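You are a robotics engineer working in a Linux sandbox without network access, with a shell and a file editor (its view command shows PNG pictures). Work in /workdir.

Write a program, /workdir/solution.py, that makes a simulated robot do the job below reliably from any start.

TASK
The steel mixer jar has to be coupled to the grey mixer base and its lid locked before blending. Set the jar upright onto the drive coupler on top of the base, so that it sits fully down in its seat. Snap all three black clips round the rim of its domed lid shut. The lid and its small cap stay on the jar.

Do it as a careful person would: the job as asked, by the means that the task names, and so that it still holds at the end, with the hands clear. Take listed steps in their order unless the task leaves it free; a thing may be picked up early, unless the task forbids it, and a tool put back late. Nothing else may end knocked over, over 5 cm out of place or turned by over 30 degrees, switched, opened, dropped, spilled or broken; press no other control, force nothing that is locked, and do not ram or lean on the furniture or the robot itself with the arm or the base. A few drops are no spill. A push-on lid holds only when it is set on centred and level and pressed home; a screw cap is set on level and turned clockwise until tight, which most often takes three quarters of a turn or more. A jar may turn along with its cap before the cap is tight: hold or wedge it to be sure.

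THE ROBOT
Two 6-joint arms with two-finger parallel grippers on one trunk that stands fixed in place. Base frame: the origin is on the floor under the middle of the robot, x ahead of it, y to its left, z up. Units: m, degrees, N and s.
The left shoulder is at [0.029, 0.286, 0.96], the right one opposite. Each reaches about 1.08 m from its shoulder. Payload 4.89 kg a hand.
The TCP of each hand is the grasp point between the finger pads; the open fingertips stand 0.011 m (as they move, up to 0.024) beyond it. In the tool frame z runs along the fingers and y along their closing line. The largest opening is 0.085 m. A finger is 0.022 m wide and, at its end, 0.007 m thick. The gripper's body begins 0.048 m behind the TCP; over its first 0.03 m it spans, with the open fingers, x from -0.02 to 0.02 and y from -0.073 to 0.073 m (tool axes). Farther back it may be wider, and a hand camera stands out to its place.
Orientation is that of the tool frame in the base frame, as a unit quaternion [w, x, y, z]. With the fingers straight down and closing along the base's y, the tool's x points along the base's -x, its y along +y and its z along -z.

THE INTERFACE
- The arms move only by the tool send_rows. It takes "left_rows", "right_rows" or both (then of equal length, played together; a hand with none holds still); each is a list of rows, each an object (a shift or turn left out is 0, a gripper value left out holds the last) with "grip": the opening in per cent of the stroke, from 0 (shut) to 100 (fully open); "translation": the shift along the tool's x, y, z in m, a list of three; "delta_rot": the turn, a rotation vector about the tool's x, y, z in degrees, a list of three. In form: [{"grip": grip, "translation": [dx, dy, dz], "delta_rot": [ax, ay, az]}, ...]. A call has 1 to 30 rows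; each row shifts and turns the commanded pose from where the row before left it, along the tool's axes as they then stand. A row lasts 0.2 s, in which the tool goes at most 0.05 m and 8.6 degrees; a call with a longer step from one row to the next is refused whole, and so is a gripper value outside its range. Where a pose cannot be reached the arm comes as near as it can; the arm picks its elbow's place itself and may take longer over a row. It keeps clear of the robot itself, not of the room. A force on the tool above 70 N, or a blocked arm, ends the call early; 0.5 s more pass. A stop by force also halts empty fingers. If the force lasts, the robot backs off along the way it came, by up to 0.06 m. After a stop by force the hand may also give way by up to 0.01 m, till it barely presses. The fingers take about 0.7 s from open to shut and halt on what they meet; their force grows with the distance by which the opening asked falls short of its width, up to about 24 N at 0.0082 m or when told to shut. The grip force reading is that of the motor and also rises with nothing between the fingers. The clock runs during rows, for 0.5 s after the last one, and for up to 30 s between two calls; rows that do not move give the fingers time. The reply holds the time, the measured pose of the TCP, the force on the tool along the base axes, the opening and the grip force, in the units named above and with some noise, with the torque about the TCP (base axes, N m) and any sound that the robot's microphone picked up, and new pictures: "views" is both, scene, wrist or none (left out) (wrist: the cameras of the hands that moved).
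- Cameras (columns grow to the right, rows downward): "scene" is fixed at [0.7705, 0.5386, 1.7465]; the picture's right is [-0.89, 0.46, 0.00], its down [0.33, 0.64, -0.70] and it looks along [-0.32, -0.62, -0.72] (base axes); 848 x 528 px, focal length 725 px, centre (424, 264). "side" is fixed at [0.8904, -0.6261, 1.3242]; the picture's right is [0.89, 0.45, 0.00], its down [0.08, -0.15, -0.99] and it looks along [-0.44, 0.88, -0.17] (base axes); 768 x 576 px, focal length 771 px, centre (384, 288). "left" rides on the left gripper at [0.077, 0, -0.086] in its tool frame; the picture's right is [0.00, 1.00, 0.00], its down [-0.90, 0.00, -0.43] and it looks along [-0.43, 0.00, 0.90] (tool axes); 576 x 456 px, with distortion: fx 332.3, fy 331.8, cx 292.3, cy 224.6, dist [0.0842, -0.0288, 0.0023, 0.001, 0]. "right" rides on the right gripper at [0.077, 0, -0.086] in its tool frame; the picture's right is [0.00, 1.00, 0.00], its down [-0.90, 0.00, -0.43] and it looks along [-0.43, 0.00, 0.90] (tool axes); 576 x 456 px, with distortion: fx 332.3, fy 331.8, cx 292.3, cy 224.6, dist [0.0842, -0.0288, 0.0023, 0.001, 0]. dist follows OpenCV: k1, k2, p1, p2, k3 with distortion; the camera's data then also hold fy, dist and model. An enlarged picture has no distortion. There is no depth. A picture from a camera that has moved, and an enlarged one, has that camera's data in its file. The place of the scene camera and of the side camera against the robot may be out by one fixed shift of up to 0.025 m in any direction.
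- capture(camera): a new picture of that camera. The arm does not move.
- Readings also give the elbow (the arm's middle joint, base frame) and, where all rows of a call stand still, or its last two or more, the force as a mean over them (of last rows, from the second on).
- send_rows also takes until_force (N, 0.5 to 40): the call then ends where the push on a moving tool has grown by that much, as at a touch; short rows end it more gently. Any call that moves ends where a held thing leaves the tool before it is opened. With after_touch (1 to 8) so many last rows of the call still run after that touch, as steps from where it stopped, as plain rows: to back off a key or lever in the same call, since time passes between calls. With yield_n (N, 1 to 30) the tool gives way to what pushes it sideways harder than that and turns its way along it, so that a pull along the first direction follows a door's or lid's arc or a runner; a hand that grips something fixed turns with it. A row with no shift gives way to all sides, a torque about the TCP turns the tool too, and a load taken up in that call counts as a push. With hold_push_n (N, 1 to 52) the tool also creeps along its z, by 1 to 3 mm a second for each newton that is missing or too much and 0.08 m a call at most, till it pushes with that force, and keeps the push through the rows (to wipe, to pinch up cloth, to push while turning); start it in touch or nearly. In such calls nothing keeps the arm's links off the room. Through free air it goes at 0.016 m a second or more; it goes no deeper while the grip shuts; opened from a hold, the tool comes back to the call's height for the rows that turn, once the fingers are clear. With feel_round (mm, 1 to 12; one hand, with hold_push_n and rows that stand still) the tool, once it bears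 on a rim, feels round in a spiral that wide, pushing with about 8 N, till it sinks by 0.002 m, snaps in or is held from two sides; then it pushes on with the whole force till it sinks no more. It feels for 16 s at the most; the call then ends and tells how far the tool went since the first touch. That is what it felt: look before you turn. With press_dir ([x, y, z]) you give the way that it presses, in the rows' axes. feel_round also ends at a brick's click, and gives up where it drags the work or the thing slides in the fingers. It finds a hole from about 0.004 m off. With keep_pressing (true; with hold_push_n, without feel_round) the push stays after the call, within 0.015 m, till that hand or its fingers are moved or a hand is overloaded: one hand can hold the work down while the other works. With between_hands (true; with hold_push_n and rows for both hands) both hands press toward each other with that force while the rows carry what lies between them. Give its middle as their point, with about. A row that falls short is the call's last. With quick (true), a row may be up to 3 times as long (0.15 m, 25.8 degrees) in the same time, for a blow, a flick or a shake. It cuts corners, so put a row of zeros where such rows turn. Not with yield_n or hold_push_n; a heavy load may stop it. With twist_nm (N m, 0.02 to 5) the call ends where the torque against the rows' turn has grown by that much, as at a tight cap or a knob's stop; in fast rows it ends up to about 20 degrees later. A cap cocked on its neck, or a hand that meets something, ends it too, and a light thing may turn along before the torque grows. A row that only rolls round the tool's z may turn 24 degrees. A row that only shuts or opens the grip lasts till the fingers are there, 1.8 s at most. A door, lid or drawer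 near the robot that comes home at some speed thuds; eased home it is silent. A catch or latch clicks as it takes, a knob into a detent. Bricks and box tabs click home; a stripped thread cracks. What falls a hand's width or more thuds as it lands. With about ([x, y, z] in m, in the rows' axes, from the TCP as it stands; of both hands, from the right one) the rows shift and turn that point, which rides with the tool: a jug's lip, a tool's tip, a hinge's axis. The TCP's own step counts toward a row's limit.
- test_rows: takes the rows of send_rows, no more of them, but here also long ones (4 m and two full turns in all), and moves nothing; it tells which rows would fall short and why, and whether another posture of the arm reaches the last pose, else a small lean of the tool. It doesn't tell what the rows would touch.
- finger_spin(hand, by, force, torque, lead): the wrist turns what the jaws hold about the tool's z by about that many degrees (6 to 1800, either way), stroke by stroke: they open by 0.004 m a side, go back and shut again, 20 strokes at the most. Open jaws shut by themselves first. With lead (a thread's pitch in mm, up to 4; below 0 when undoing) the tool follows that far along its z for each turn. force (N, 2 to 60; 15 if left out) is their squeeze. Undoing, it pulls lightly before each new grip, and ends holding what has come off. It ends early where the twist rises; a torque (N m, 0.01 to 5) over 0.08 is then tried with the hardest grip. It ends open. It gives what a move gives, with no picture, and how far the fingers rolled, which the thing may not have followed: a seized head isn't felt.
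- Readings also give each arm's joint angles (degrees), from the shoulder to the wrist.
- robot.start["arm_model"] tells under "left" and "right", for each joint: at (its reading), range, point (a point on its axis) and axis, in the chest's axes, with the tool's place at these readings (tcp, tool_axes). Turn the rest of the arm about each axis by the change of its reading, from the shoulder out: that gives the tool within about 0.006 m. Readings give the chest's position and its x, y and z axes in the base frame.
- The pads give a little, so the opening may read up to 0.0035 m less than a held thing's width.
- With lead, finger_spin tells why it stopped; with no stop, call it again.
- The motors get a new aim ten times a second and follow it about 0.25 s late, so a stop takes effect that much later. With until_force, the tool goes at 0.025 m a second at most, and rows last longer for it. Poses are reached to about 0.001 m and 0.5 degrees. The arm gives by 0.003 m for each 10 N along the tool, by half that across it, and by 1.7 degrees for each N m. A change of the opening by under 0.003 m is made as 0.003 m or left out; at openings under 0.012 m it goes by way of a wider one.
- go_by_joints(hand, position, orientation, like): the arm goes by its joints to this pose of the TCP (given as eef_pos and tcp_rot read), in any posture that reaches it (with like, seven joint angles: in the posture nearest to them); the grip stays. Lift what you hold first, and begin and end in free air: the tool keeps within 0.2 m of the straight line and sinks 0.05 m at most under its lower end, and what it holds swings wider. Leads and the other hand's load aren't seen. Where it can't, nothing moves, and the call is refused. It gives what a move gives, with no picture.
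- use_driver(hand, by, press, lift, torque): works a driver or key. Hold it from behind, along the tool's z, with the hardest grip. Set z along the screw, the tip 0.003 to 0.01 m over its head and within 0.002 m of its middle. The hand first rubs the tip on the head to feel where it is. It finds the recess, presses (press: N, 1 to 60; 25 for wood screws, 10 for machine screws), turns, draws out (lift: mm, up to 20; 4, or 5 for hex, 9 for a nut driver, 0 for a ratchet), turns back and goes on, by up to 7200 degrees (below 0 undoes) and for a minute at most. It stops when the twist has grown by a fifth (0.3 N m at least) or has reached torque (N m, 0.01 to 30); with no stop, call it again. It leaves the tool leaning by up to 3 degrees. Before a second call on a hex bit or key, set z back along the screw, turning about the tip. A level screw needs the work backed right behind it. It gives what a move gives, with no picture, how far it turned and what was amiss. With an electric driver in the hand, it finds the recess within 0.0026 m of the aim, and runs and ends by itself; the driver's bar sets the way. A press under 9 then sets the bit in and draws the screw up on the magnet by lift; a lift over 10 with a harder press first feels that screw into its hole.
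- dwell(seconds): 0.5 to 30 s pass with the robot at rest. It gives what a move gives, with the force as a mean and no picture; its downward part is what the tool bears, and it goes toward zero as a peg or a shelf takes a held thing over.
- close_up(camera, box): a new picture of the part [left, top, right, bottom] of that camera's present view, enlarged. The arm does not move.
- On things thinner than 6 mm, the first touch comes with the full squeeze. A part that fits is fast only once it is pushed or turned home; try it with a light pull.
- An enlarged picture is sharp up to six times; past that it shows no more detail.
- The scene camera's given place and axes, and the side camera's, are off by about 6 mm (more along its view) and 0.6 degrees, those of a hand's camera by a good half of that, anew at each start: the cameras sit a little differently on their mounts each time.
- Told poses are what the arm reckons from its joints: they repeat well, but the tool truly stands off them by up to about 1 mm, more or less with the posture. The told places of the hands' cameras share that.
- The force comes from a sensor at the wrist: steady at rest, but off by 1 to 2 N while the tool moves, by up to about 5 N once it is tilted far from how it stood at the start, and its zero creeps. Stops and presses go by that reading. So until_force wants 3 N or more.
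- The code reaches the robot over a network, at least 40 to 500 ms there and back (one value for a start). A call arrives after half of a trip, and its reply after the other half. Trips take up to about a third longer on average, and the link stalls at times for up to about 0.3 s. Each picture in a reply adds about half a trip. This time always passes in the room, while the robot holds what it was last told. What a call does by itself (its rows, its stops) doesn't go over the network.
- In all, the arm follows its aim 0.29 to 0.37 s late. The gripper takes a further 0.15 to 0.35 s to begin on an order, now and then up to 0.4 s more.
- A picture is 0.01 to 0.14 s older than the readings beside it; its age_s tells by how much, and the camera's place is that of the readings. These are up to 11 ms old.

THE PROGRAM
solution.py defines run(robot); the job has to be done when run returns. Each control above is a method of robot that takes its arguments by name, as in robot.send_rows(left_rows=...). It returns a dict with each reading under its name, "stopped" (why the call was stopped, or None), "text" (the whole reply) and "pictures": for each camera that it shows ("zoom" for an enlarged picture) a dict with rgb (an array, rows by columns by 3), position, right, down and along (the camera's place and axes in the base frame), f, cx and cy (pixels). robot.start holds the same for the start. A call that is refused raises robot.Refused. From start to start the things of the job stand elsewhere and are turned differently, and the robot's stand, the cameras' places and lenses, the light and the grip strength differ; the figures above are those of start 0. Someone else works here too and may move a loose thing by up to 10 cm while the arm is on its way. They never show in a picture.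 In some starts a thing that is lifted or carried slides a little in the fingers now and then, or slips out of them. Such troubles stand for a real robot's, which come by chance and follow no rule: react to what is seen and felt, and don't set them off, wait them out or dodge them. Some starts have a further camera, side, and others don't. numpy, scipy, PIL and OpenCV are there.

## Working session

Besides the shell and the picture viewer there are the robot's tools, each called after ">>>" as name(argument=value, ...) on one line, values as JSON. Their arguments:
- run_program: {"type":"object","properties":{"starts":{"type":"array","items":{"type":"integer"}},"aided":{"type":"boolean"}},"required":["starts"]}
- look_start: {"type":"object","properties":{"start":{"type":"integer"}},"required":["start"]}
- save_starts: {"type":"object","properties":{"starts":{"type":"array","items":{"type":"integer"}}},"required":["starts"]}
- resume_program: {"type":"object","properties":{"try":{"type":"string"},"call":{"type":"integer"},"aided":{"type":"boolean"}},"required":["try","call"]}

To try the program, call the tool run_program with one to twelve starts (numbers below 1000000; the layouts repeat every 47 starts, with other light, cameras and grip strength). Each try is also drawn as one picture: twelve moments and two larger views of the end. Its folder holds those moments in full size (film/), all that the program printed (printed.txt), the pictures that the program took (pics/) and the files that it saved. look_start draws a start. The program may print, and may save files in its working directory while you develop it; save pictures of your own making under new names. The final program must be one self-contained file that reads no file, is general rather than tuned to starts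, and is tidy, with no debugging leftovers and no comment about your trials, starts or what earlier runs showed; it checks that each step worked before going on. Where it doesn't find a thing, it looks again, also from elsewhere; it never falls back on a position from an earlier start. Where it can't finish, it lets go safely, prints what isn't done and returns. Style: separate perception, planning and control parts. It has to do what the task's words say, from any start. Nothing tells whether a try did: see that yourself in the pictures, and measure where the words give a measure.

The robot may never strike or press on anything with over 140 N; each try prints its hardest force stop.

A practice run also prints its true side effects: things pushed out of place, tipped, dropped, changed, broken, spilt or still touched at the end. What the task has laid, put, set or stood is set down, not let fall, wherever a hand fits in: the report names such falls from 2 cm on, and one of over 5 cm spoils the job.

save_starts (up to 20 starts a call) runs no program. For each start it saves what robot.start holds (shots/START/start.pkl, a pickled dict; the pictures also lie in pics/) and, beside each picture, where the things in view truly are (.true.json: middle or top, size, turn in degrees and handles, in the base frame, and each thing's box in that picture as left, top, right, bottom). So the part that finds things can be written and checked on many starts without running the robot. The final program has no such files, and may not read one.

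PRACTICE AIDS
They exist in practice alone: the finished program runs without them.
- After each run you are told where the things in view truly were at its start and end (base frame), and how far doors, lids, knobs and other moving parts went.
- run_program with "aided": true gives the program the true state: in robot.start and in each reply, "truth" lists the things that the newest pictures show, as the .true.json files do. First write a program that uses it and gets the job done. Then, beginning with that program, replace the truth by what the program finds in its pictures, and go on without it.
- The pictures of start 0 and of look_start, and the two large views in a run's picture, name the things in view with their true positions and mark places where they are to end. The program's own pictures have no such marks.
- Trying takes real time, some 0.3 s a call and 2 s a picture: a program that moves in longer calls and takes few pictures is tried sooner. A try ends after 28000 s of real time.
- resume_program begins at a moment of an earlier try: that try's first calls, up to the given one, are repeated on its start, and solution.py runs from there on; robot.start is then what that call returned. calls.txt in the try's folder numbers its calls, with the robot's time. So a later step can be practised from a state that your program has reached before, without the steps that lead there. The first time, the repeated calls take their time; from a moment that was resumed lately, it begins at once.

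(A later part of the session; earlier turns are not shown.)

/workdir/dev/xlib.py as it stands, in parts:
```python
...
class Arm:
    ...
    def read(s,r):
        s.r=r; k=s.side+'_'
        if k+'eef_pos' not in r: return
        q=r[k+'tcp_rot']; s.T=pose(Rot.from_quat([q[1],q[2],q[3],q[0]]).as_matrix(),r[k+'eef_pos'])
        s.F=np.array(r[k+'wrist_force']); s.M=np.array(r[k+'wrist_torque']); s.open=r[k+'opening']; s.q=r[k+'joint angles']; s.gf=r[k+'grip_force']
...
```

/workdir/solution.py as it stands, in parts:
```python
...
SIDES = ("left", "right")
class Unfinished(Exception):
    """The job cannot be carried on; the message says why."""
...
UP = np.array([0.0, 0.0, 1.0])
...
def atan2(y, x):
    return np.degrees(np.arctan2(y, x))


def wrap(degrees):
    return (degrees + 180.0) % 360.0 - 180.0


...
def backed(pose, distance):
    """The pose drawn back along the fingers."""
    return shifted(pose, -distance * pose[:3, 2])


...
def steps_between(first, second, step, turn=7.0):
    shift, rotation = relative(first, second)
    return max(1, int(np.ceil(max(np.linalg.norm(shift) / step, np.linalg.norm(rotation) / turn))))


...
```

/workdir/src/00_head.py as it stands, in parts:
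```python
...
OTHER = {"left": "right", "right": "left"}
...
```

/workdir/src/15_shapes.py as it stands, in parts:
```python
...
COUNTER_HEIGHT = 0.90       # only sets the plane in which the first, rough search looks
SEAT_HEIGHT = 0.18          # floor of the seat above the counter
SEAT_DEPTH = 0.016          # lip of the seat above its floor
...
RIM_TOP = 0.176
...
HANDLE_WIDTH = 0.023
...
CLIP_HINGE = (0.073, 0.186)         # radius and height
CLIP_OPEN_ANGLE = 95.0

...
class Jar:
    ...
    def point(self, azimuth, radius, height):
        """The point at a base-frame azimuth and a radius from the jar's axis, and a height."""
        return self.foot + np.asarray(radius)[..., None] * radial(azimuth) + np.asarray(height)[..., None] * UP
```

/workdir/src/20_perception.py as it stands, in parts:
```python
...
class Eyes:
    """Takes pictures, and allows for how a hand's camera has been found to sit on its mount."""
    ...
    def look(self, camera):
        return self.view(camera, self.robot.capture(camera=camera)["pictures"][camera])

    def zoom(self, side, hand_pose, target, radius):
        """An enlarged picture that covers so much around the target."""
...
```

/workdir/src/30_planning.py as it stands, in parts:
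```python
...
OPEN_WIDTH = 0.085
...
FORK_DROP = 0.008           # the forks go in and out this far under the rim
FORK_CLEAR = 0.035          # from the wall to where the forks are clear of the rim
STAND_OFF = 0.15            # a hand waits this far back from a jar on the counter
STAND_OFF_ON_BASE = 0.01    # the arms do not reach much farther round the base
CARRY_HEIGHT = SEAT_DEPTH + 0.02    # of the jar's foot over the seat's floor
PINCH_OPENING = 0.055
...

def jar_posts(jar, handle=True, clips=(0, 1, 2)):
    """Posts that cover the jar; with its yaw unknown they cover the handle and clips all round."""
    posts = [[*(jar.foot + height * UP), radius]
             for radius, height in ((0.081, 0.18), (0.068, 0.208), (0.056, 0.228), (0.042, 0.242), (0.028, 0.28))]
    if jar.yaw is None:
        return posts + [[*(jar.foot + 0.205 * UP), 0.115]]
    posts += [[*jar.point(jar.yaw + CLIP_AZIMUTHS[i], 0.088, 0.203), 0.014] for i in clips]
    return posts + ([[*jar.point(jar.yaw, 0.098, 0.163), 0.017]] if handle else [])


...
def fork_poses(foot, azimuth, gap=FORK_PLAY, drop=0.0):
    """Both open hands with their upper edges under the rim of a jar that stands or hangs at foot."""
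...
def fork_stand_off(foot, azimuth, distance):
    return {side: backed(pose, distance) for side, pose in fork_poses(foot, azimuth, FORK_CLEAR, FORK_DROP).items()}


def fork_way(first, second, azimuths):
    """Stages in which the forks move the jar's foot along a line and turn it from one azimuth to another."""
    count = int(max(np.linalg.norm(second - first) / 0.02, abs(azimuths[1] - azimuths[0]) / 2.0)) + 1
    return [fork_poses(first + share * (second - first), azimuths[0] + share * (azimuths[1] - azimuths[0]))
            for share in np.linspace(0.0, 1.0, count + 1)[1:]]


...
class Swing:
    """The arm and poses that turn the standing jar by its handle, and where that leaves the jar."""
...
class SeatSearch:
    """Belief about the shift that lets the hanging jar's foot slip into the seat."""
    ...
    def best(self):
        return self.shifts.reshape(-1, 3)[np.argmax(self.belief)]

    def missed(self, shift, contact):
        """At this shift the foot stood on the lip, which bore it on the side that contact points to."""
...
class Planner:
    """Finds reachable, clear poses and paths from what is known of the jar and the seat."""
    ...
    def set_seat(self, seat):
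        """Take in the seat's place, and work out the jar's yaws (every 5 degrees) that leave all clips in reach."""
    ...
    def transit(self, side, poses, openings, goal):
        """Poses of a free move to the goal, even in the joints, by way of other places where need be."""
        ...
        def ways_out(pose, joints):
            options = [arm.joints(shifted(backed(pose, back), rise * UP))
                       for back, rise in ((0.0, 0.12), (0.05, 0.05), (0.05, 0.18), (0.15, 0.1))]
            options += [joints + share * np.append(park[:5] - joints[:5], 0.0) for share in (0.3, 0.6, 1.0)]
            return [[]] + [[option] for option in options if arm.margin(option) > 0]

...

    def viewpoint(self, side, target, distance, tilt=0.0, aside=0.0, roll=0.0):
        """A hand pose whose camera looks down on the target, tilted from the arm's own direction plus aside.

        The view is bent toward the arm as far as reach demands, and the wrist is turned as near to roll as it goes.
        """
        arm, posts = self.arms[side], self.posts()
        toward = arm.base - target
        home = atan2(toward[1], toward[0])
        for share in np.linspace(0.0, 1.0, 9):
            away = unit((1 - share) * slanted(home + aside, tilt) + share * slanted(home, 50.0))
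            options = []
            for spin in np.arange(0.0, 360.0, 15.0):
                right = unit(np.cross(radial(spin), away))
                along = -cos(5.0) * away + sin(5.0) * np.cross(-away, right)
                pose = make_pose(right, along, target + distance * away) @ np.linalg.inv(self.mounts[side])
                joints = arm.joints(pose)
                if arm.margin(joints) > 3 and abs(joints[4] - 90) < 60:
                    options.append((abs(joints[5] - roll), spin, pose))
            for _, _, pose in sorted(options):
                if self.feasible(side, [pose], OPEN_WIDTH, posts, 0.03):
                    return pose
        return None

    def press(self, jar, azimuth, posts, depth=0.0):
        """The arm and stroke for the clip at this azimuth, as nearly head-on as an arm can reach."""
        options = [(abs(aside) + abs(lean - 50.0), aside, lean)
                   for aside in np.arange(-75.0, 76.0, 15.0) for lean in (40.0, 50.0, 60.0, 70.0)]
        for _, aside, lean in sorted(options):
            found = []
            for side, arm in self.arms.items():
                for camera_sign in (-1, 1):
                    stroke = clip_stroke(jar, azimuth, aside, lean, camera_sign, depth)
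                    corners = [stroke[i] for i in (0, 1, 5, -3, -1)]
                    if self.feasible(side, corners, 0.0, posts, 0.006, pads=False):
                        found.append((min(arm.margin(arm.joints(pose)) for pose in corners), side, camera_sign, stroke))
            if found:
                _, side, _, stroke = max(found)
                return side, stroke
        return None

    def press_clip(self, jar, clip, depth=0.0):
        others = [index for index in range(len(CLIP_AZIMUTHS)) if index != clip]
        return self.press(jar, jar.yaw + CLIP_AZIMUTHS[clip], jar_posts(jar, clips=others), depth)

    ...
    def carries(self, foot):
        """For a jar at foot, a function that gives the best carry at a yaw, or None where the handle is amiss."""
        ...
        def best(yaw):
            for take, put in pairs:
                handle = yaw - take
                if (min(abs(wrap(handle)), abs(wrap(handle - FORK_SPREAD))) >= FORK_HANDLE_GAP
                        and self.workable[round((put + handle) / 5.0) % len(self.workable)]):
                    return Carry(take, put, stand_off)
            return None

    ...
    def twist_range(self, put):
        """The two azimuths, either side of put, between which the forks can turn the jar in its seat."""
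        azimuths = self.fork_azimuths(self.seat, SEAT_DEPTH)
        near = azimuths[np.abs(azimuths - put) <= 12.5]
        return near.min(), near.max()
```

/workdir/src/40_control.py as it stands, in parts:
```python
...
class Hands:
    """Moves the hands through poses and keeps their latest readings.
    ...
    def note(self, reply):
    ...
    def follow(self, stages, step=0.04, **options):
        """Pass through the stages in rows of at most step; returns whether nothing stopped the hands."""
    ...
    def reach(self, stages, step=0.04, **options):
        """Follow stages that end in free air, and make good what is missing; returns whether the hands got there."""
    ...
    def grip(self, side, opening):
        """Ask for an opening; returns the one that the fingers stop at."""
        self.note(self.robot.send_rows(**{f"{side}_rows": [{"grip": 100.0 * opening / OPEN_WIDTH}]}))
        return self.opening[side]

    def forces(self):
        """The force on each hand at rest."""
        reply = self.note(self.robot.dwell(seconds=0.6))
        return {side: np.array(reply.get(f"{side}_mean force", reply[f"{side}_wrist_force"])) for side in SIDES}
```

View /workdir/dev/a.png

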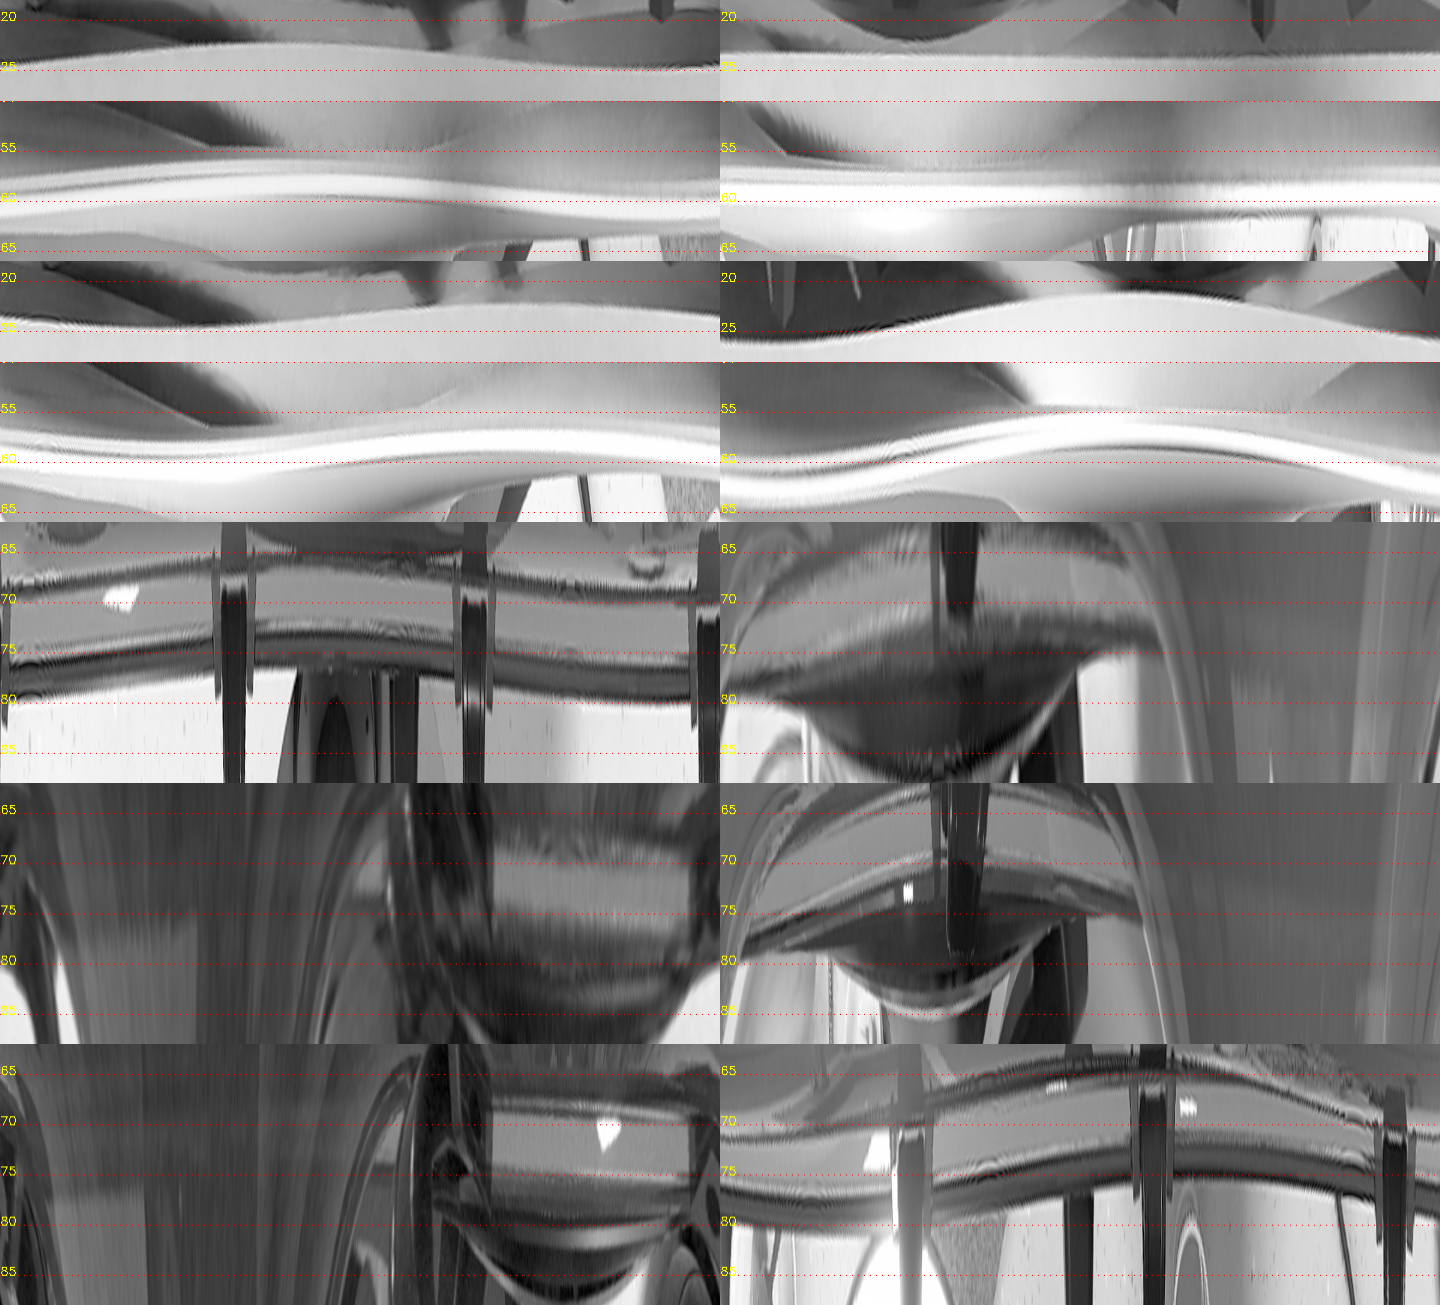

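```bash
cd /workdir && python3 - <<'E'
s=open('src/30_planning.py').read()
s=s.replace("for back, rise in ((0.0, 0.12), (0.05, 0.05), (0.05, 0.18), (0.15, 0.1))]","for back, rise in ((0.0, 0.12), (0.05, 0.05), (0.05, 0.18), (0.15, 0.1), (-0.05, 0.22))]")
s=s.replace('''            if found:
                _, side, _, poses = max(found)
                return Swing(side, poses, stations[-1])
''','''            for _, side, _, poses in sorted(found, reverse=True):
                if all(self.from_park(side, backed(pose, STAND_OFF), PINCH_OPENING) for pose in (poses[0], poses[-1])):
                    return Swing(side, poses, stations[-1])
''')
s=s.replace('''    def viewpoint(self''','''    def from_park(self, side, goal, opening):
        """Whether there is a free way to the goal while both arms are parked."""
        poses = {each: self.park(each) for each in SIDES}
        return self.transit(side, poses, {side: opening, OTHER[side]: OPEN_WIDTH}, goal) is not None

    def viewpoint(self''')
open('src/30_planning.py','w').write(s)
s=open('src/40_control.py').read()
s=s[:s.index('    def forces(self)')]+'''    def feel(self):
        """Force and torque (six numbers) on each hand at rest."""
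        reply = self.note(self.robot.dwell(seconds=0.5))
        return {side: np.concatenate([reply.get(f"{side}_mean force", reply[f"{side}_wrist_force"]),
                                      reply[f"{side}_wrist_torque"]]) for side in SIDES}

    def change_since(self, before, point):
        """What has come to act on both hands together since an earlier feel: force, and moment about a point."""
        now = self.feel()
        changes = [(now[side] - before[side], self.pose[side][:3, 3] - point) for side in SIDES]
        return (sum(change[:3] for change, _ in changes),
                sum(change[3:] + np.cross(lever, change[:3]) for change, lever in changes))
'''
open('src/40_control.py','w').write(s)
E
cat > src/50_job.py <<'E'


# ---------------------------------------------------------------------------
# The job
# ---------------------------------------------------------------------------

TOUCH_FORCE = 4.0
JAR_WEIGHT = (6.0, 14.0)        # what the forks should bear together
ABOVE_LIP = SEAT_DEPTH + 0.005  # heights of the jar's foot over the seat's floor while it is let down
PAST_LIP = SEAT_DEPTH - 0.002
PAST_TEETH = 0.0045
SEATED_WITHIN = 0.0035

SEAT_VIEWS = ((20.0, 0.0, 0.0), (35.0, -60.0, -90.0), (20.0, 0.0, -170.0), (35.0, 60.0, 90.0))
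JAR_VIEWS = ((0.0, 0.0, 0.0), (15.0, -50.0, -90.0), (15.0, 50.0, 90.0))
SURVEY_SPOTS = (("left", 0.55, 0.05), ("right", 0.45, -0.2), ("left", 0.5, 0.3), ("left", 0.75, 0.15),
                ("right", 0.7, -0.25))


class Job:
    """The steps of the task, each checked before the next."""

    def __init__(self, robot):
        self.hands = Hands(robot)
        self.eyes = Eyes(robot, self.hands.pose)
        self.plan = Planner(robot.start, self.eyes.mounts)
        self.looker = None      # the hand whose camera has been calibrated on the seat
        self.carrying = None    # while the forks bear the jar: the stages that put it back
        self.undone = ["the jar is not seated on the base", "the clips are not all shut"]

    # Getting about

    def travel(self, side, goal):
        path = self.plan.transit(side, self.hands.pose, self.hands.opening, goal)
        if path is None:
            raise Unfinished(f"the {side} arm has no clear way")
        if not self.hands.reach([{side: pose} for pose in path]):
            raise Unfinished(f"the {side} arm was held up")

    def park(self, side):
        if steps_between(self.hands.pose[side], self.plan.park(side), 0.01) > 1:
            self.travel(side, self.plan.park(side))

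    def bring(self, side, goal, opening):
        """Bring one hand somewhere with the other out of its way."""
        self.park(OTHER[side])
        if abs(self.hands.opening[side] - opening) > 0.004:
            self.hands.grip(side, opening)
        self.travel(side, goal)

    def look_down(self, side, target, distance, radius, *direction):
        """A view of so much around the target, or None if the arm cannot get its camera there."""
        pose = self.plan.viewpoint(side, target, distance, *direction)
        if pose is None:
            return None
        self.bring(side, pose, OPEN_WIDTH)
        return self.eyes.zoom(side, self.hands.pose[side], target, radius)

    # Finding things

    def surveys(self):
        """Wide views of the counter, one after another."""
        for side in SIDES:
            self.park(side)
        yield self.eyes.look("scene")
        for side, x, y in SURVEY_SPOTS:
            view = self.look_down(side, np.array([x, y, COUNTER_HEIGHT + SEAT_HEIGHT]), 0.48, 1.0, 10.0)
            if view:
                yield view

    def find_seat(self):
        """Measure the seat from several sides, which also shows how the looking camera sits on its mount."""
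        for survey in self.surveys():
            rough = spot_seat(survey)
            if rough is None:
                continue
            self.plan.seat, side, sightings = rough, "left" if rough[1] >= 0 else "right", []
            self.eyes.errors[side] = np.eye(4)
            for direction in SEAT_VIEWS:
                view = self.look_down(side, self.plan.seat, 0.28, 0.08 if sightings else 0.13, *direction)
                seen = view and measure_seat(view, self.plan.seat)
                if seen is not None:
                    self.plan.seat = seen
                    sightings.append((view.pose, seen))
                elif view and not sightings:
                    break
            if len(sightings) >= 3:
                seat, self.eyes.errors[side] = calibrate(sightings)
                self.looker = side
                self.plan.set_seat(seat)
                return
        raise Unfinished("the base's seat was not found")

    def look_at_jar(self, rough, views=JAR_VIEWS):
        """The jar as seen from above near where it is thought to be, and that view."""
        self.plan.jar = rough
        for direction in views:
            for _ in range(2):
                target = self.plan.jar.foot + RIM_TOP * UP
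                view = self.look_down(self.looker, target, 0.3, 0.14, *direction)
                jar = view and measure_jar(view, self.plan.jar)
                if not jar:
                    break
                self.plan.jar = jar
                if np.linalg.norm(jar.foot - target + RIM_TOP * UP) < 0.025:
                    return jar, view
        return None, None

    def find_jar(self):
        """Look where the jar is expected; if it is not there, look about."""
        jar = self.plan.jar and self.look_at_jar(self.plan.jar, JAR_VIEWS[:2])[0]
        if jar:
            return jar
        for survey in self.surveys():
            for level in (self.plan.seat[2] - SEAT_HEIGHT, self.plan.seat[2]):
                rough = spot_jar(survey, level)
                jar = rough is not None and self.look_at_jar(Jar(rough), JAR_VIEWS[:2])[0]
                if jar:
                    return jar
        raise Unfinished("the jar was not found standing upright")

    def close_in(self, jar, stages):
        """Go gently through the stages while the hands' cameras show the jar where it was; else go back."""
        for stage in stages:
            if not (self.hands.reach([stage], until_force=TOUCH_FORCE)
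                    and any(jar_in_place(self.eyes.look(side), jar) for side in stage)):
                self.hands.follow(stages[:1], 0.02)
                self.plan.jar = Jar(jar.foot)
                return False
        return True

    # Seating the jar

    def seat_jar(self):
        self.find_seat()
        for _ in range(10):
            jar = self.find_jar()
            if is_seated(jar, self.plan.seat) and all(self.plan.press_clip(jar, clip) for clip in CLIPS):
                return jar
            carry = self.plan.carries(jar.foot)(jar.yaw)
            if carry:
                self.carry_jar(jar, carry)
                continue
            swing = self.plan.swing(jar)
            if swing is None:
                raise Unfinished("the jar stands where the hands cannot take it")
            self.turn_jar(jar, swing)
        raise Unfinished("the jar would not go into its seat")

    def turn_jar(self, jar, swing):
        side, poses = swing.side, swing.poses
        stages = [{side: backed(poses[0], distance)} for distance in (STAND_OFF, 0.06)]
        self.bring(side, stages[0][side], PINCH_OPENING)
        if not self.close_in(jar, stages):
            return
        self.plan.jar = Jar(jar.foot)
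        if (self.hands.reach([{side: poses[0]}], until_force=TOUCH_FORCE)
                and abs(self.hands.grip(side, 0.0) - HANDLE_WIDTH) < 0.005
                and self.hands.follow([{side: pose} for pose in poses])):
            self.plan.jar = swing.result
        self.hands.grip(side, PINCH_OPENING)
        self.hands.follow([{side: backed(self.hands.aim[side], STAND_OFF)}], 0.03)

    def carry_jar(self, jar, carry):
        """Fork the jar, carry it over and let it into its seat; if it will not go in, put it back."""
        seat = self.plan.seat
        stages = [fork_stand_off(jar.foot, carry.take, distance)
                  for distance in (STAND_OFF, 0.07, STAND_OFF_ON_BASE) if distance <= carry.stand_off]
        for side in SIDES:
            if self.hands.opening[side] < OPEN_WIDTH - 0.004:
                self.hands.grip(side, OPEN_WIDTH)
            self.travel(side, stages[0][side])
        if not self.close_in(jar, stages):
            return
        above_jar, above_seat = np.append(jar.foot[:2], seat[2] + CARRY_HEIGHT), seat + CARRY_HEIGHT * UP
        weight = self.take_up(jar.foot, carry.take)
        if weight and self.bear(fork_way(jar.foot + 0.01 * UP, above_jar, (carry.take,) * 2), weight):
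            if self.bear(fork_way(above_jar, above_seat, (carry.take, carry.put)), weight):
                spot = self.let_in(carry.put, weight)
                if spot is not None:
                    self.set_down(spot, carry.put, STAND_OFF_ON_BASE)
                    self.plan.jar = Jar(seat, jar.yaw + carry.put - carry.take)
                    return
            self.hands.follow([fork_poses(above_seat, carry.put)] + fork_way(above_seat, above_jar, (carry.put, carry.take)), 0.02)
            self.hands.follow(fork_way(above_jar, jar.foot + 0.01 * UP, (carry.take,) * 2), 0.02)
        self.set_down(jar.foot, carry.take, carry.stand_off)
        self.plan.jar = Jar(jar.foot)

    def take_up(self, foot, azimuth):
        """Slide the forks under the rim and raise them a little; returns the weight if both bear their share."""
        if not self.hands.reach([fork_poses(foot, azimuth, 0.006, FORK_DROP)], until_force=TOUCH_FORCE):
            return None
        free = self.hands.feel()
        self.hands.follow([fork_poses(foot, azimuth, drop=FORK_DROP), fork_poses(foot + 0.01 * UP, azimuth)], 0.003)
        laden = self.hands.feel()
        shares = [free[side][2] - laden[side][2] for side in SIDES]
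        return sum(shares) if JAR_WEIGHT[0] < sum(shares) < JAR_WEIGHT[1] and min(shares) > 0.2 * sum(shares) else None

    def bear(self, stages, weight):
        """Carry the jar through the stages; returns whether the forks still have its weight."""
        before = self.hands.feel()
        return self.hands.follow(stages, 0.021) and abs(self.hands.change_since(before, np.zeros(3))[0][2]) < weight / 2

    def let_in(self, azimuth, weight):
        """Lower the hanging jar past the seat's lip and the coupler's teeth; returns where its foot then is."""
        search, ends = SeatSearch(), self.plan.twist_range(azimuth)
        for _ in range(12):
            spot = self.plan.seat + search.best()
            self.hands.follow([fork_poses(spot + ABOVE_LIP * UP, azimuth)], 0.005)
            hanging = self.hands.feel()

            def support_at(height, turned=azimuth):
                self.hands.follow([fork_poses(spot + height * UP, turned)], 0.002)
                return self.hands.change_since(hanging, spot + SEAT_DEPTH * UP)

            force, moment = support_at(PAST_LIP)
            if force[2] > 0.45 * weight:
                search.missed(search.best(), np.cross(UP, moment))
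                self.hands.follow([fork_poses(spot + ABOVE_LIP * UP, azimuth)], 0.003)
                continue
            turned = azimuth
            for _ in range(4):
                if support_at(PAST_TEETH, turned)[0][2] < 0.6 * weight:
                    self.hands.follow(fork_way(spot + PAST_TEETH * UP, spot + PAST_TEETH * UP, (turned, azimuth)))
                    return spot
                self.ratchet(spot, turned, ends)
                turned = ends[1]
            self.hands.follow(fork_way(spot + PAST_LIP * UP, spot + ABOVE_LIP * UP, (turned, azimuth)), 0.003)
        return None

    def ratchet(self, spot, azimuth, ends):
        """With the teeth tip on tip, turn the jar back while both couplers follow it, and forward while lifted off."""
        resting, lifted = spot + PAST_TEETH * UP, spot + PAST_LIP * UP
        self.hands.follow([fork_poses(resting, angle, gap=-0.0015) for angle in np.linspace(azimuth, ends[0], 12)], 0.003)
        self.hands.follow([fork_poses(resting, ends[0]), fork_poses(lifted, ends[0])], 0.003)
        self.hands.follow(fork_way(lifted, lifted, ends))

    def set_down(self, foot, azimuth, stand_off):
        """Lower the forks till the jar stands, and draw them out."""
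        self.hands.follow([fork_poses(foot, azimuth, drop=FORK_DROP)], 0.002)
        self.hands.follow([fork_poses(foot, azimuth, FORK_CLEAR, FORK_DROP)], 0.01)
        self.hands.follow([fork_stand_off(foot, azimuth, stand_off)], 0.03)

    # Shutting the clips

    def shut_clips(self, jar):
        clicked = set()
        for attempt in range(3):
            for clip in CLIPS:
                if clip not in clicked and self.press_clip(jar, clip, 0.0015 * attempt):
                    clicked.add(clip)
            jar, view = self.look_at_jar(jar, JAR_VIEWS[attempt:] + JAR_VIEWS[:attempt])
            if jar is None or not is_seated(jar, self.plan.seat):
                return False
            standing = {clip for clip in CLIPS if clip_stands_out(view, jar, clip)}
            clicked -= standing
            if len(clicked) == len(CLIPS):
                return True
        return not standing

    def press_clip(self, jar, clip, depth):
        """Swing a clip down and press it home; returns whether it was heard to click."""
        press = self.plan.press_clip(jar, clip, depth)
        if press is None:
            raise Unfinished("a clip is out of reach")
        side, stroke = press
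        self.bring(side, stroke[0], 0.0)
        self.hands.sounds.clear()
        self.hands.follow([{side: pose} for pose in stroke[:-2]], 0.005)
        self.hands.follow([{side: pose} for pose in stroke[-2:]], 0.01)
        return any("click" in sound for sound in self.hands.sounds)

    # The whole

    def work(self):
        for _ in range(2):
            jar = self.seat_jar()
            if self.shut_clips(jar):
                self.undone.clear()
                return


def run(robot):
    job = Job(robot)
    job.work()
    for side in SIDES:
        job.park(side)
E
sed -i 's/^CLIP_OPEN_ANGLE = 95.0$//; s/^CLIP_AZIMUTHS = \(.*\)$/CLIP_AZIMUTHS = \1\nCLIPS = range(len(CLIP_AZIMUTHS))/' src/15_shapes.py
sed -i 's/for index in range(len(CLIP_AZIMUTHS)) if/for index in CLIPS if/; s/def jar_posts(jar, handle=True, clips=(0, 1, 2))/def jar_posts(jar, handle=True, clips=CLIPS)/' src/30_planning.py
cat >> src/20_perception.py <<'E'


def is_seated(jar, seat):
    return abs(jar.foot[2] - seat[2]) < 0.0035 and np.linalg.norm(jar.foot[:2] - seat[:2]) < 0.006
E
cat > dev/spy.py <<'E'


import pickle as _pickle, traceback as _tb
np.set_printoptions(precision=4, suppress=True, linewidth=170)
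def thing(tr,name): return [t for t in tr or [] if t['name']==name]
class Spy:
    def __init__(s,robot): s.r=robot; s.start=robot.start; s.Refused=robot.Refused; s.last=robot.start; s.truth=robot.start.get('truth')
    def __getattr__(s,k):
        f=getattr(s.r,k)
        def g(**kw):
            r=f(**kw); s.last=r
            if r.get('pictures'): s.truth=r.get('truth')
            if r.get('stopped') or r.get('heard'): print('   !',k,r.get('time_s'),r.get('stopped'),r.get('heard'))
            return r
        return g
REC=[]; G={}
def true_jar(tr):
    l=thing(tr,'domed lid')
    return Jar(np.array(l[0]['centre'])-0.211*UP,l[0]['yaw']) if l else None
def record(tag,view,**kw):
    REC.append(dict(tag=tag,picture=view.picture,pose=view.pose,truth=G['spy'].truth,seat=G.get('seat'),**kw))
def trace(cls,name,fmt=None):
    f=getattr(cls,name)
    def g(*a,**k):
        r=f(*a,**k)
        try: print('%.0f'%G['spy'].last.get('time_s',0),name,fmt(a,r) if fmt else '')
        except Exception as e: print(name,'trace',e)
        return r
    setattr(cls,name,g)
def sh(j): return None if not j else '%s %s'%((j.foot*1000).round(1),None if j.yaw is None else round(float(wrap(j.yaw)),1))
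trace(Job,'turn_jar',lambda a,r:'%s %.0f'%(a[2].side,a[2].result.yaw-a[1].yaw))
trace(Job,'take_up',lambda a,r:'%s %s'%(a[2],r and round(r,1)))
trace(Job,'ratchet',lambda a,r:[float(v) for v in a[3]])
trace(Job,'let_in',lambda a,r:'%s %s'%(a[1],None if r is None else (r-a[0].plan.seat)*1000))
trace(Job,'press_clip',lambda a,r:(a[2],r))
trace(SeatSearch,'missed',lambda a,r:'%s %.0f'%(a[1]*1000,atan2(a[2][1],a[2][0])))
_cs=Hands.change_since
def _cs2(self,b,p):
    r=_cs(self,b,p); print('      F',r[0].round(1),end=''); return r
Hands.change_since=_cs2
_run=run
def run(robot):
    spy=G['spy']=Spy(robot)
    s=thing(spy.truth,'mixer jar seat'); G['seat']=np.array(s[0]['top']) if s else None
    try: _run(spy)
    finally: _pickle.dump(REC,open('rec.pkl','wb'))
E
cat > dev/stub.py <<'E'
RNG=np.random.default_rng(5)
def spot_seat(view): record('survey',view); return G['seat']+[0.01,-0.01,0]
def spot_jar(view,level):
    record('survey',view); j=true_jar(G['spy'].truth)
    return None if j is None or abs(j.foot[2]-level)>0.05 else j.foot+[0.01,0.005,0]
def measure_seat(view,guess): record('seat',view); return G['seat']
def calibrate(s): return G['seat'],np.eye(4)
def measure_jar(view,rough):
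    record('jar',view); j=true_jar(G['spy'].truth); print('   jar',sh(j),[t['tilt'] for t in thing(G['spy'].truth,'domed lid')],[t['now'] for t in thing(G['spy'].truth,'lid clip')]); return j
def jar_in_place(view,jar):
    record('place',view,jar=(jar.foot,jar.yaw)); j=true_jar(G['spy'].truth); ok=j is not None and np.linalg.norm(j.foot-jar.foot)<0.006
    if not ok: print('   MOVED',sh(j),'camera at',np.linalg.norm(view.place-jar.foot-0.1*UP))
    return ok
def clip_stands_out(view,jar,clip): return any(t['now']>5 for t in thing(G['spy'].truth,'lid clip'))
E
cat > dev/mk.sh <<'E'
#!/bin/bash
cd /workdir; cat src/[0-9]*.py dev/spy.py "$@" > solution.py; python3 -c "import solution"
E
bash dev/mk.sh dev/stub.py
```

```text
(no output)
```

>>> run_program(starts=[1,2,4,6], aided=true)

```text
start 1: the program ran to its end; ended at 211 s after 81 calls; force stops 0; side effects: none; picture: runs/014_start1/film.png
truly, at the start (base frame, m): steel mixer jar middle [0.392, -0.097, 0.986], turned -159.0 degrees; mixer jar seat top [0.7, 0.15, 1.08], turned -90.0 degrees; lid clip middle [0.487, -0.098, 1.094], turned to 95.0 degrees (shut 0.0, open 95.0); lid clip middle [0.37, -0.02, 1.094], turned to 95.0 degrees (shut 0.0, open 95.0); lid clip middle [0.361, -0.157, 1.094], turned to 95.0 degrees (shut 0.0, open 95.0); small feed cap middle [0.407, -0.091, 1.165], turned -159.0 degrees; domed lid middle [0.407, -0.091, 1.111], turned -159.0 degrees; overload reset button middle [0.645, 0.089, 1.032], slid to -0.0 (shut 0.0, open 0.003); drive coupler middle [0.7, 0.15, 1.075], turned to -0.0 degrees (shut 0.0, open 360.0); speed dial middle [0.612, 0.103, 0.97], turned to 0.0 degrees (shut 0.0, open 120.0)
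truly, at the end (base frame, m): steel mixer jar middle [0.683, 0.149, 1.166], turned -178.0 degrees; lid clip middle [0.772, 0.117, 1.259], turned to -0.0 degrees (shut 0.0, open 95.0); lid clip middle [0.687, 0.229, 1.259], turned to -0.0 degrees (shut 0.0, open 95.0); lid clip middle [0.634, 0.102, 1.259], turned to -0.0 degrees (shut 0.0, open 95.0)
truly, parts that move: lid clip turns from 0 (shut) to 95 (open) degrees: 95 at the start, 95 to 95 on the way, 95 at the end; lid clip turns from 0 (shut) to 95 (open) degrees: 95 at the start, 95 to 95 on the way, 95 at the end; lid clip turns from 0 (shut) to 95 (open) degrees: 95 at the start, 95 to 95 on the way, 95 at the end; overload reset button slides from 0 (shut) to 3 (open) mm: -0 at the start, -0 to -0 on the way, -0 at the end; drive coupler turns from 0 (shut) to 360 (open) degrees: -0 at the start, -4.8 to 71.9 on the way, 62.5 at the end; speed dial turns from 0 (shut) to 120 (open) degrees: 0 at the start, 0 to 0 on the way, -0 at the end; top drawer slides from 0 (shut) to 475 (open) mm: 0 at the start, 0 to 0 on the way, 0 at the end; lid clip turns from 0 (shut) to 95 (open) degrees: 95 at the start, 95 to 95 on the way, 95 at the end
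   jar [407. -91. 900.] -159.0 [0] [95.0, 95.0, 95.0]
73 take_up 112.5 10.4
      F [ 0.8 -0.9  0.4]      F [ 0.8  1.4 -0.2]      F [ 1.4 -0.8 -0.5]      F [ 0.8 -0.1  9.7]108 ratchet [80.0, 105.0]
      F [ 0.2 -0.4  0.4]114 let_in 92.5 [0. 0. 0.]
   jar [ 700.  150. 1080.] -178.0 [0] [95.0, 95.0, 95.0]
   ! send_rows 155.0 None click
157 press_clip (0, True)
   ! send_rows 169.5 None click
172 press_clip (1, True)
   ! send_rows 196.2 None click
198 press_clip (2, True)
   jar [ 699.  149. 1080.] -178.0 [0] [-0.0, -0.0, -0.0]

start 2: the program ran to its end; ended at 216 s after 84 calls; force stops 0; side effects: none; picture: runs/014_start2/film.png
truly, at the start (base frame, m): steel mixer jar middle [0.405, 0.13, 0.986], turned 75.0 degrees; mixer jar seat top [0.7, 0.1, 1.08], turned -90.0 degrees; lid clip middle [0.348, 0.055, 1.094], turned to 95.0 degrees (shut 0.0, open 95.0); lid clip middle [0.48, 0.103, 1.094], turned to 95.0 degrees (shut 0.0, open 95.0); lid clip middle [0.375, 0.191, 1.094], turned to 95.0 degrees (shut 0.0, open 95.0); small feed cap middle [0.401, 0.115, 1.165], turned 75.0 degrees; domed lid middle [0.401, 0.115, 1.111], turned 75.0 degrees; overload reset button middle [0.645, 0.039, 1.032], slid to -0.0 (shut 0.0, open 0.003); speed dial middle [0.612, 0.053, 0.97], turned to 0.0 degrees (shut 0.0, open 120.0); drive coupler middle [0.7, 0.1, 1.075], turned to -0.0 degrees (shut 0.0, open 360.0); small glass middle [0.615, -0.075, 0.931], turned -90.0 degrees; peeled garlic clove middle [0.597, -0.176, 0.912], turned -167.0 degrees; peeled garlic clove middle [0.612, -0.163, 0.913], turned 144.0 degrees; mixer grinder middle [0.7, 0.1, 0.998], turned -90.0 degrees; peeled garlic clove middle [0.603, -0.197, 0.912],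 turned -104.0 degrees
truly, at the end (base frame, m): steel mixer jar middle [0.713, 0.108, 1.166], turned 33.0 degrees; mixer jar seat top [0.7, 0.1, 1.08], turned -90.0 degrees; lid clip middle [0.62, 0.089, 1.259], turned to -0.0 degrees (shut 0.0, open 95.0); lid clip middle [0.751, 0.037, 1.259], turned to -0.0 degrees (shut 0.0, open 95.0); lid clip middle [0.73, 0.173, 1.259], turned to -0.0 degrees (shut 0.0, open 95.0)
truly, parts that move: lid clip turns from 0 (shut) to 95 (open) degrees: 95 at the start, 95 to 95 on the way, 95 at the end; lid clip turns from 0 (shut) to 95 (open) degrees: 95 at the start, 95 to 95 on the way, 95 at the end; lid clip turns from 0 (shut) to 95 (open) degrees: 95 at the start, 95 to 95 on the way, 95 at the end; overload reset button slides from 0 (shut) to 3 (open) mm: -0 at the start, -0 to -0 on the way, -0 at the end; speed dial turns from 0 (shut) to 120 (open) degrees: 0 at the start, 0 to 0 on the way, -0 at the end; drive coupler turns from 0 (shut) to 360 (open) degrees: -0 at the start, -0 to 9.7 on the way, 9.7 at the end; lid clip turns from 0 (shut) to 95 (open) degrees: 95 at the start, 95 to 95 on the way, 95 at the end; lid clip turns from 0 (shut) to 95 (open) degrees: 95 at the start, 95 to 95 on the way, 95 at the end
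   jar [401. 115. 900.] 75.0 [0] [95.0, 95.0, 95.0]
72 turn_jar left -45
   jar [403. 114. 900.] 31.0 [0] [95.0, 95.0, 95.0]
104 take_up 92.5 9.7
      F [-0.4 -0.3  0.2]      F [ 0.3 -0.1  0. ]      F [ 0.3  0.  -0.2]      F [-0.1  0.1 -0.1]124 let_in 95.0 [0. 0. 0.]
   jar [ 700.   99. 1080.] 33.0 [0] [95.0, 95.0, 95.0]
   ! send_rows 153.8 None click
156 press_clip (0, True)
   ! send_rows 178.2 None click
180 press_clip (1, True)
   ! send_rows 192.3 None click
194 press_clip (2, True)
   jar [ 700.   99. 1080.] 33.0 [0] [-0.0, -0.0, -0.0]

start 4: the program ran to its end; ended at 225 s after 83 calls; force stops 0; side effects: none; picture: runs/014_start4/film.png
truly, at the start (base frame, m): steel mixer jar middle [0.491, -0.058, 0.986], turned 108.0 degrees; mixer jar seat top [0.75, 0.15, 1.08], turned -90.0 degrees; lid clip middle [0.485, -0.152, 1.094], turned to 95.0 degrees (shut 0.0, open 95.0); lid clip middle [0.569, -0.039, 1.094], turned to 95.0 degrees (shut 0.0, open 95.0); lid clip middle [0.432, -0.025, 1.094], turned to 95.0 degrees (shut 0.0, open 95.0); small feed cap middle [0.496, -0.073, 1.165], turned 108.0 degrees; domed lid middle [0.496, -0.073, 1.111], turned 108.0 degrees; overload reset button middle [0.695, 0.089, 1.032], slid to -0.0 (shut 0.0, open 0.003); speed dial middle [0.662, 0.103, 0.97], turned to 0.0 degrees (shut 0.0, open 120.0); ramekin middle [0.655, -0.245, 0.923], turned -90.0 degrees; peeled garlic clove middle [0.653, -0.147, 0.912], turned -104.0 degrees; peeled garlic clove middle [0.647, -0.126, 0.912], turned -167.0 degrees; drive coupler middle [0.75, 0.15, 1.075], turned to -0.0 degrees (shut 0.0, open 360.0); peeled garlic clove middle [0.668, -0.151, 0.913], turned -41.0 degrees; peeled garlic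 clove middle [0.662, -0.113, 0.913], turned 144.0 degrees; dip dish middle [0.665, -0.135, 0.913], turned -90.0 degrees
truly, at the end (base frame, m): steel mixer jar middle [0.734, 0.157, 1.166], turned 156.0 degrees; lid clip middle [0.8, 0.088, 1.259], turned to -0.0 degrees (shut 0.0, open 95.0); lid clip middle [0.774, 0.226, 1.259], turned to -0.0 degrees (shut 0.0, open 95.0); lid clip middle [0.67, 0.136, 1.259], turned to -0.0 degrees (shut 0.0, open 95.0)
truly, parts that move: lid clip turns from 0 (shut) to 95 (open) degrees: 95 at the start, 95 to 95 on the way, 95 at the end; lid clip turns from 0 (shut) to 95 (open) degrees: 95 at the start, 95 to 95 on the way, 95 at the end; lid clip turns from 0 (shut) to 95 (open) degrees: 95 at the start, 95 to 95 on the way, 95 at the end; overload reset button slides from 0 (shut) to 3 (open) mm: -0 at the start, -0 to -0 on the way, -0 at the end; speed dial turns from 0 (shut) to 120 (open) degrees: 0 at the start, 0 to 0 on the way, 0 at the end; drive coupler turns from 0 (shut) to 360 (open) degrees: -0 at the start, -0 to 15.9 on the way, 15.9 at the end; lid clip turns from 0 (shut) to 95 (open) degrees: 95 at the start, 95 to 95 on the way, 95 at the end; lid clip turns from 0 (shut) to 95 (open) degrees: 95 at the start, 95 to 95 on the way, 95 at the end
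   jar [496. -73. 900.] 108.0 [0] [95.0, 95.0, 95.0]
76 turn_jar left 45
   jar [494. -76. 900.] 152.0 [0] [95.0, 95.0, 95.0]
108 take_up 90.0 9.8
      F [-0.5 -0.1  0.5]      F [0.1 0.4 0.5]      F [-0.5  0.1 -0.1]      F [-0.1  0.   0. ]132 let_in 95.0 [0. 0. 0.]
   jar [ 750.  149. 1080.] 156.0 [0] [95.0, 95.0, 95.0]
   ! send_rows 161.2 None click
163 press_clip (0, True)
   ! send_rows 187.8 None click
190 press_clip (1, True)
   ! send_rows 210.8 None click
213 press_clip (2, True)
   jar [ 749.  150. 1080.] 156.0 [0] [-0.0, -0.0, -0.0]

start 6: the program ran to its end; ended at 198 s after 74 calls; force stops 0; side effects: none; picture: runs/014_start6/film.png
truly, at the start (base frame, m): steel mixer jar middle [0.5, -0.151, 0.986], turned 138.0 degrees; mixer jar seat top [0.8, 0.2, 1.08], turned -90.0 degrees; lid clip middle [0.542, -0.236, 1.094], turned to 95.0 degrees (shut 0.0, open 95.0); lid clip middle [0.558, -0.097, 1.094], turned to 95.0 degrees (shut 0.0, open 95.0); lid clip middle [0.432, -0.152, 1.094], turned to 95.0 degrees (shut 0.0, open 95.0); small feed cap middle [0.512, -0.162, 1.165], turned 138.0 degrees; domed lid middle [0.512, -0.162, 1.111], turned 138.0 degrees; oil bottle cap middle [0.82, -0.465, 1.113], turned -80.0 degrees; lemon juice jug middle [0.715, -0.355, 0.94], turned 110.0 degrees; ramekin middle [0.705, -0.195, 0.923], turned -90.0 degrees
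truly, at the end (base frame, m): steel mixer jar middle [0.784, 0.207, 1.166], turned 156.0 degrees; mixer jar seat top [0.8, 0.2, 1.08], turned -90.0 degrees; lid clip middle [0.85, 0.139, 1.259], turned to -0.0 degrees (shut 0.0, open 95.0); lid clip middle [0.824, 0.277, 1.259], turned to -0.0 degrees (shut 0.0, open 95.0); lid clip middle [0.72, 0.187, 1.259], turned to -0.0 degrees (shut 0.0, open 95.0)
truly, parts that move: lid clip turns from 0 (shut) to 95 (open) degrees: 95 at the start, 95 to 95 on the way, 95 at the end; lid clip turns from 0 (shut) to 95 (open) degrees: 95 at the start, 95 to 95 on the way, 95 at the end; lid clip turns from 0 (shut) to 95 (open) degrees: 95 at the start, 95 to 95 on the way, 95 at the end; drive coupler turns from 0 (shut) to 360 (open) degrees: -0 at the start, -0 to 6.2 on the way, 6.2 at the end; overload reset button slides from 0 (shut) to 3 (open) mm: -0 at the start, -0 to -0 on the way, -0 at the end; speed dial turns from 0 (shut) to 120 (open) degrees: 0 at the start, 0 to 0 on the way, 0 at the end; lid clip turns from 0 (shut) to 95 (open) degrees: 95 at the start, 95 to 95 on the way, 95 at the end; lid clip turns from 0 (shut) to 95 (open) degrees: 95 at the start, 95 to 95 on the way, 95 at the end
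   jar [ 512. -162.  900.] 138.0 [0] [95.0, 95.0, 95.0]
84 take_up 77.5 9.6
      F [ 0.  -0.2 -0.2]      F [-0.3 -0.   0.9]      F [-0.1 -0.1 -0.8]      F [ 0.5 -0.1 -0.4]106 let_in 95.0 [0. 0. 0.]
   jar [ 800.  200. 1080.] 155.0 [0] [95.0, 95.0, 95.0]
   ! send_rows 135.8 None click
138 press_clip (0, True)
   ! send_rows 160.7 None click
163 press_clip (1, True)
   ! send_rows 184.3 None click
186 press_clip (2, True)
   jar [ 799.  201. 1080.] 156.0 [0] [-0.0, -0.0, -0.0]
```

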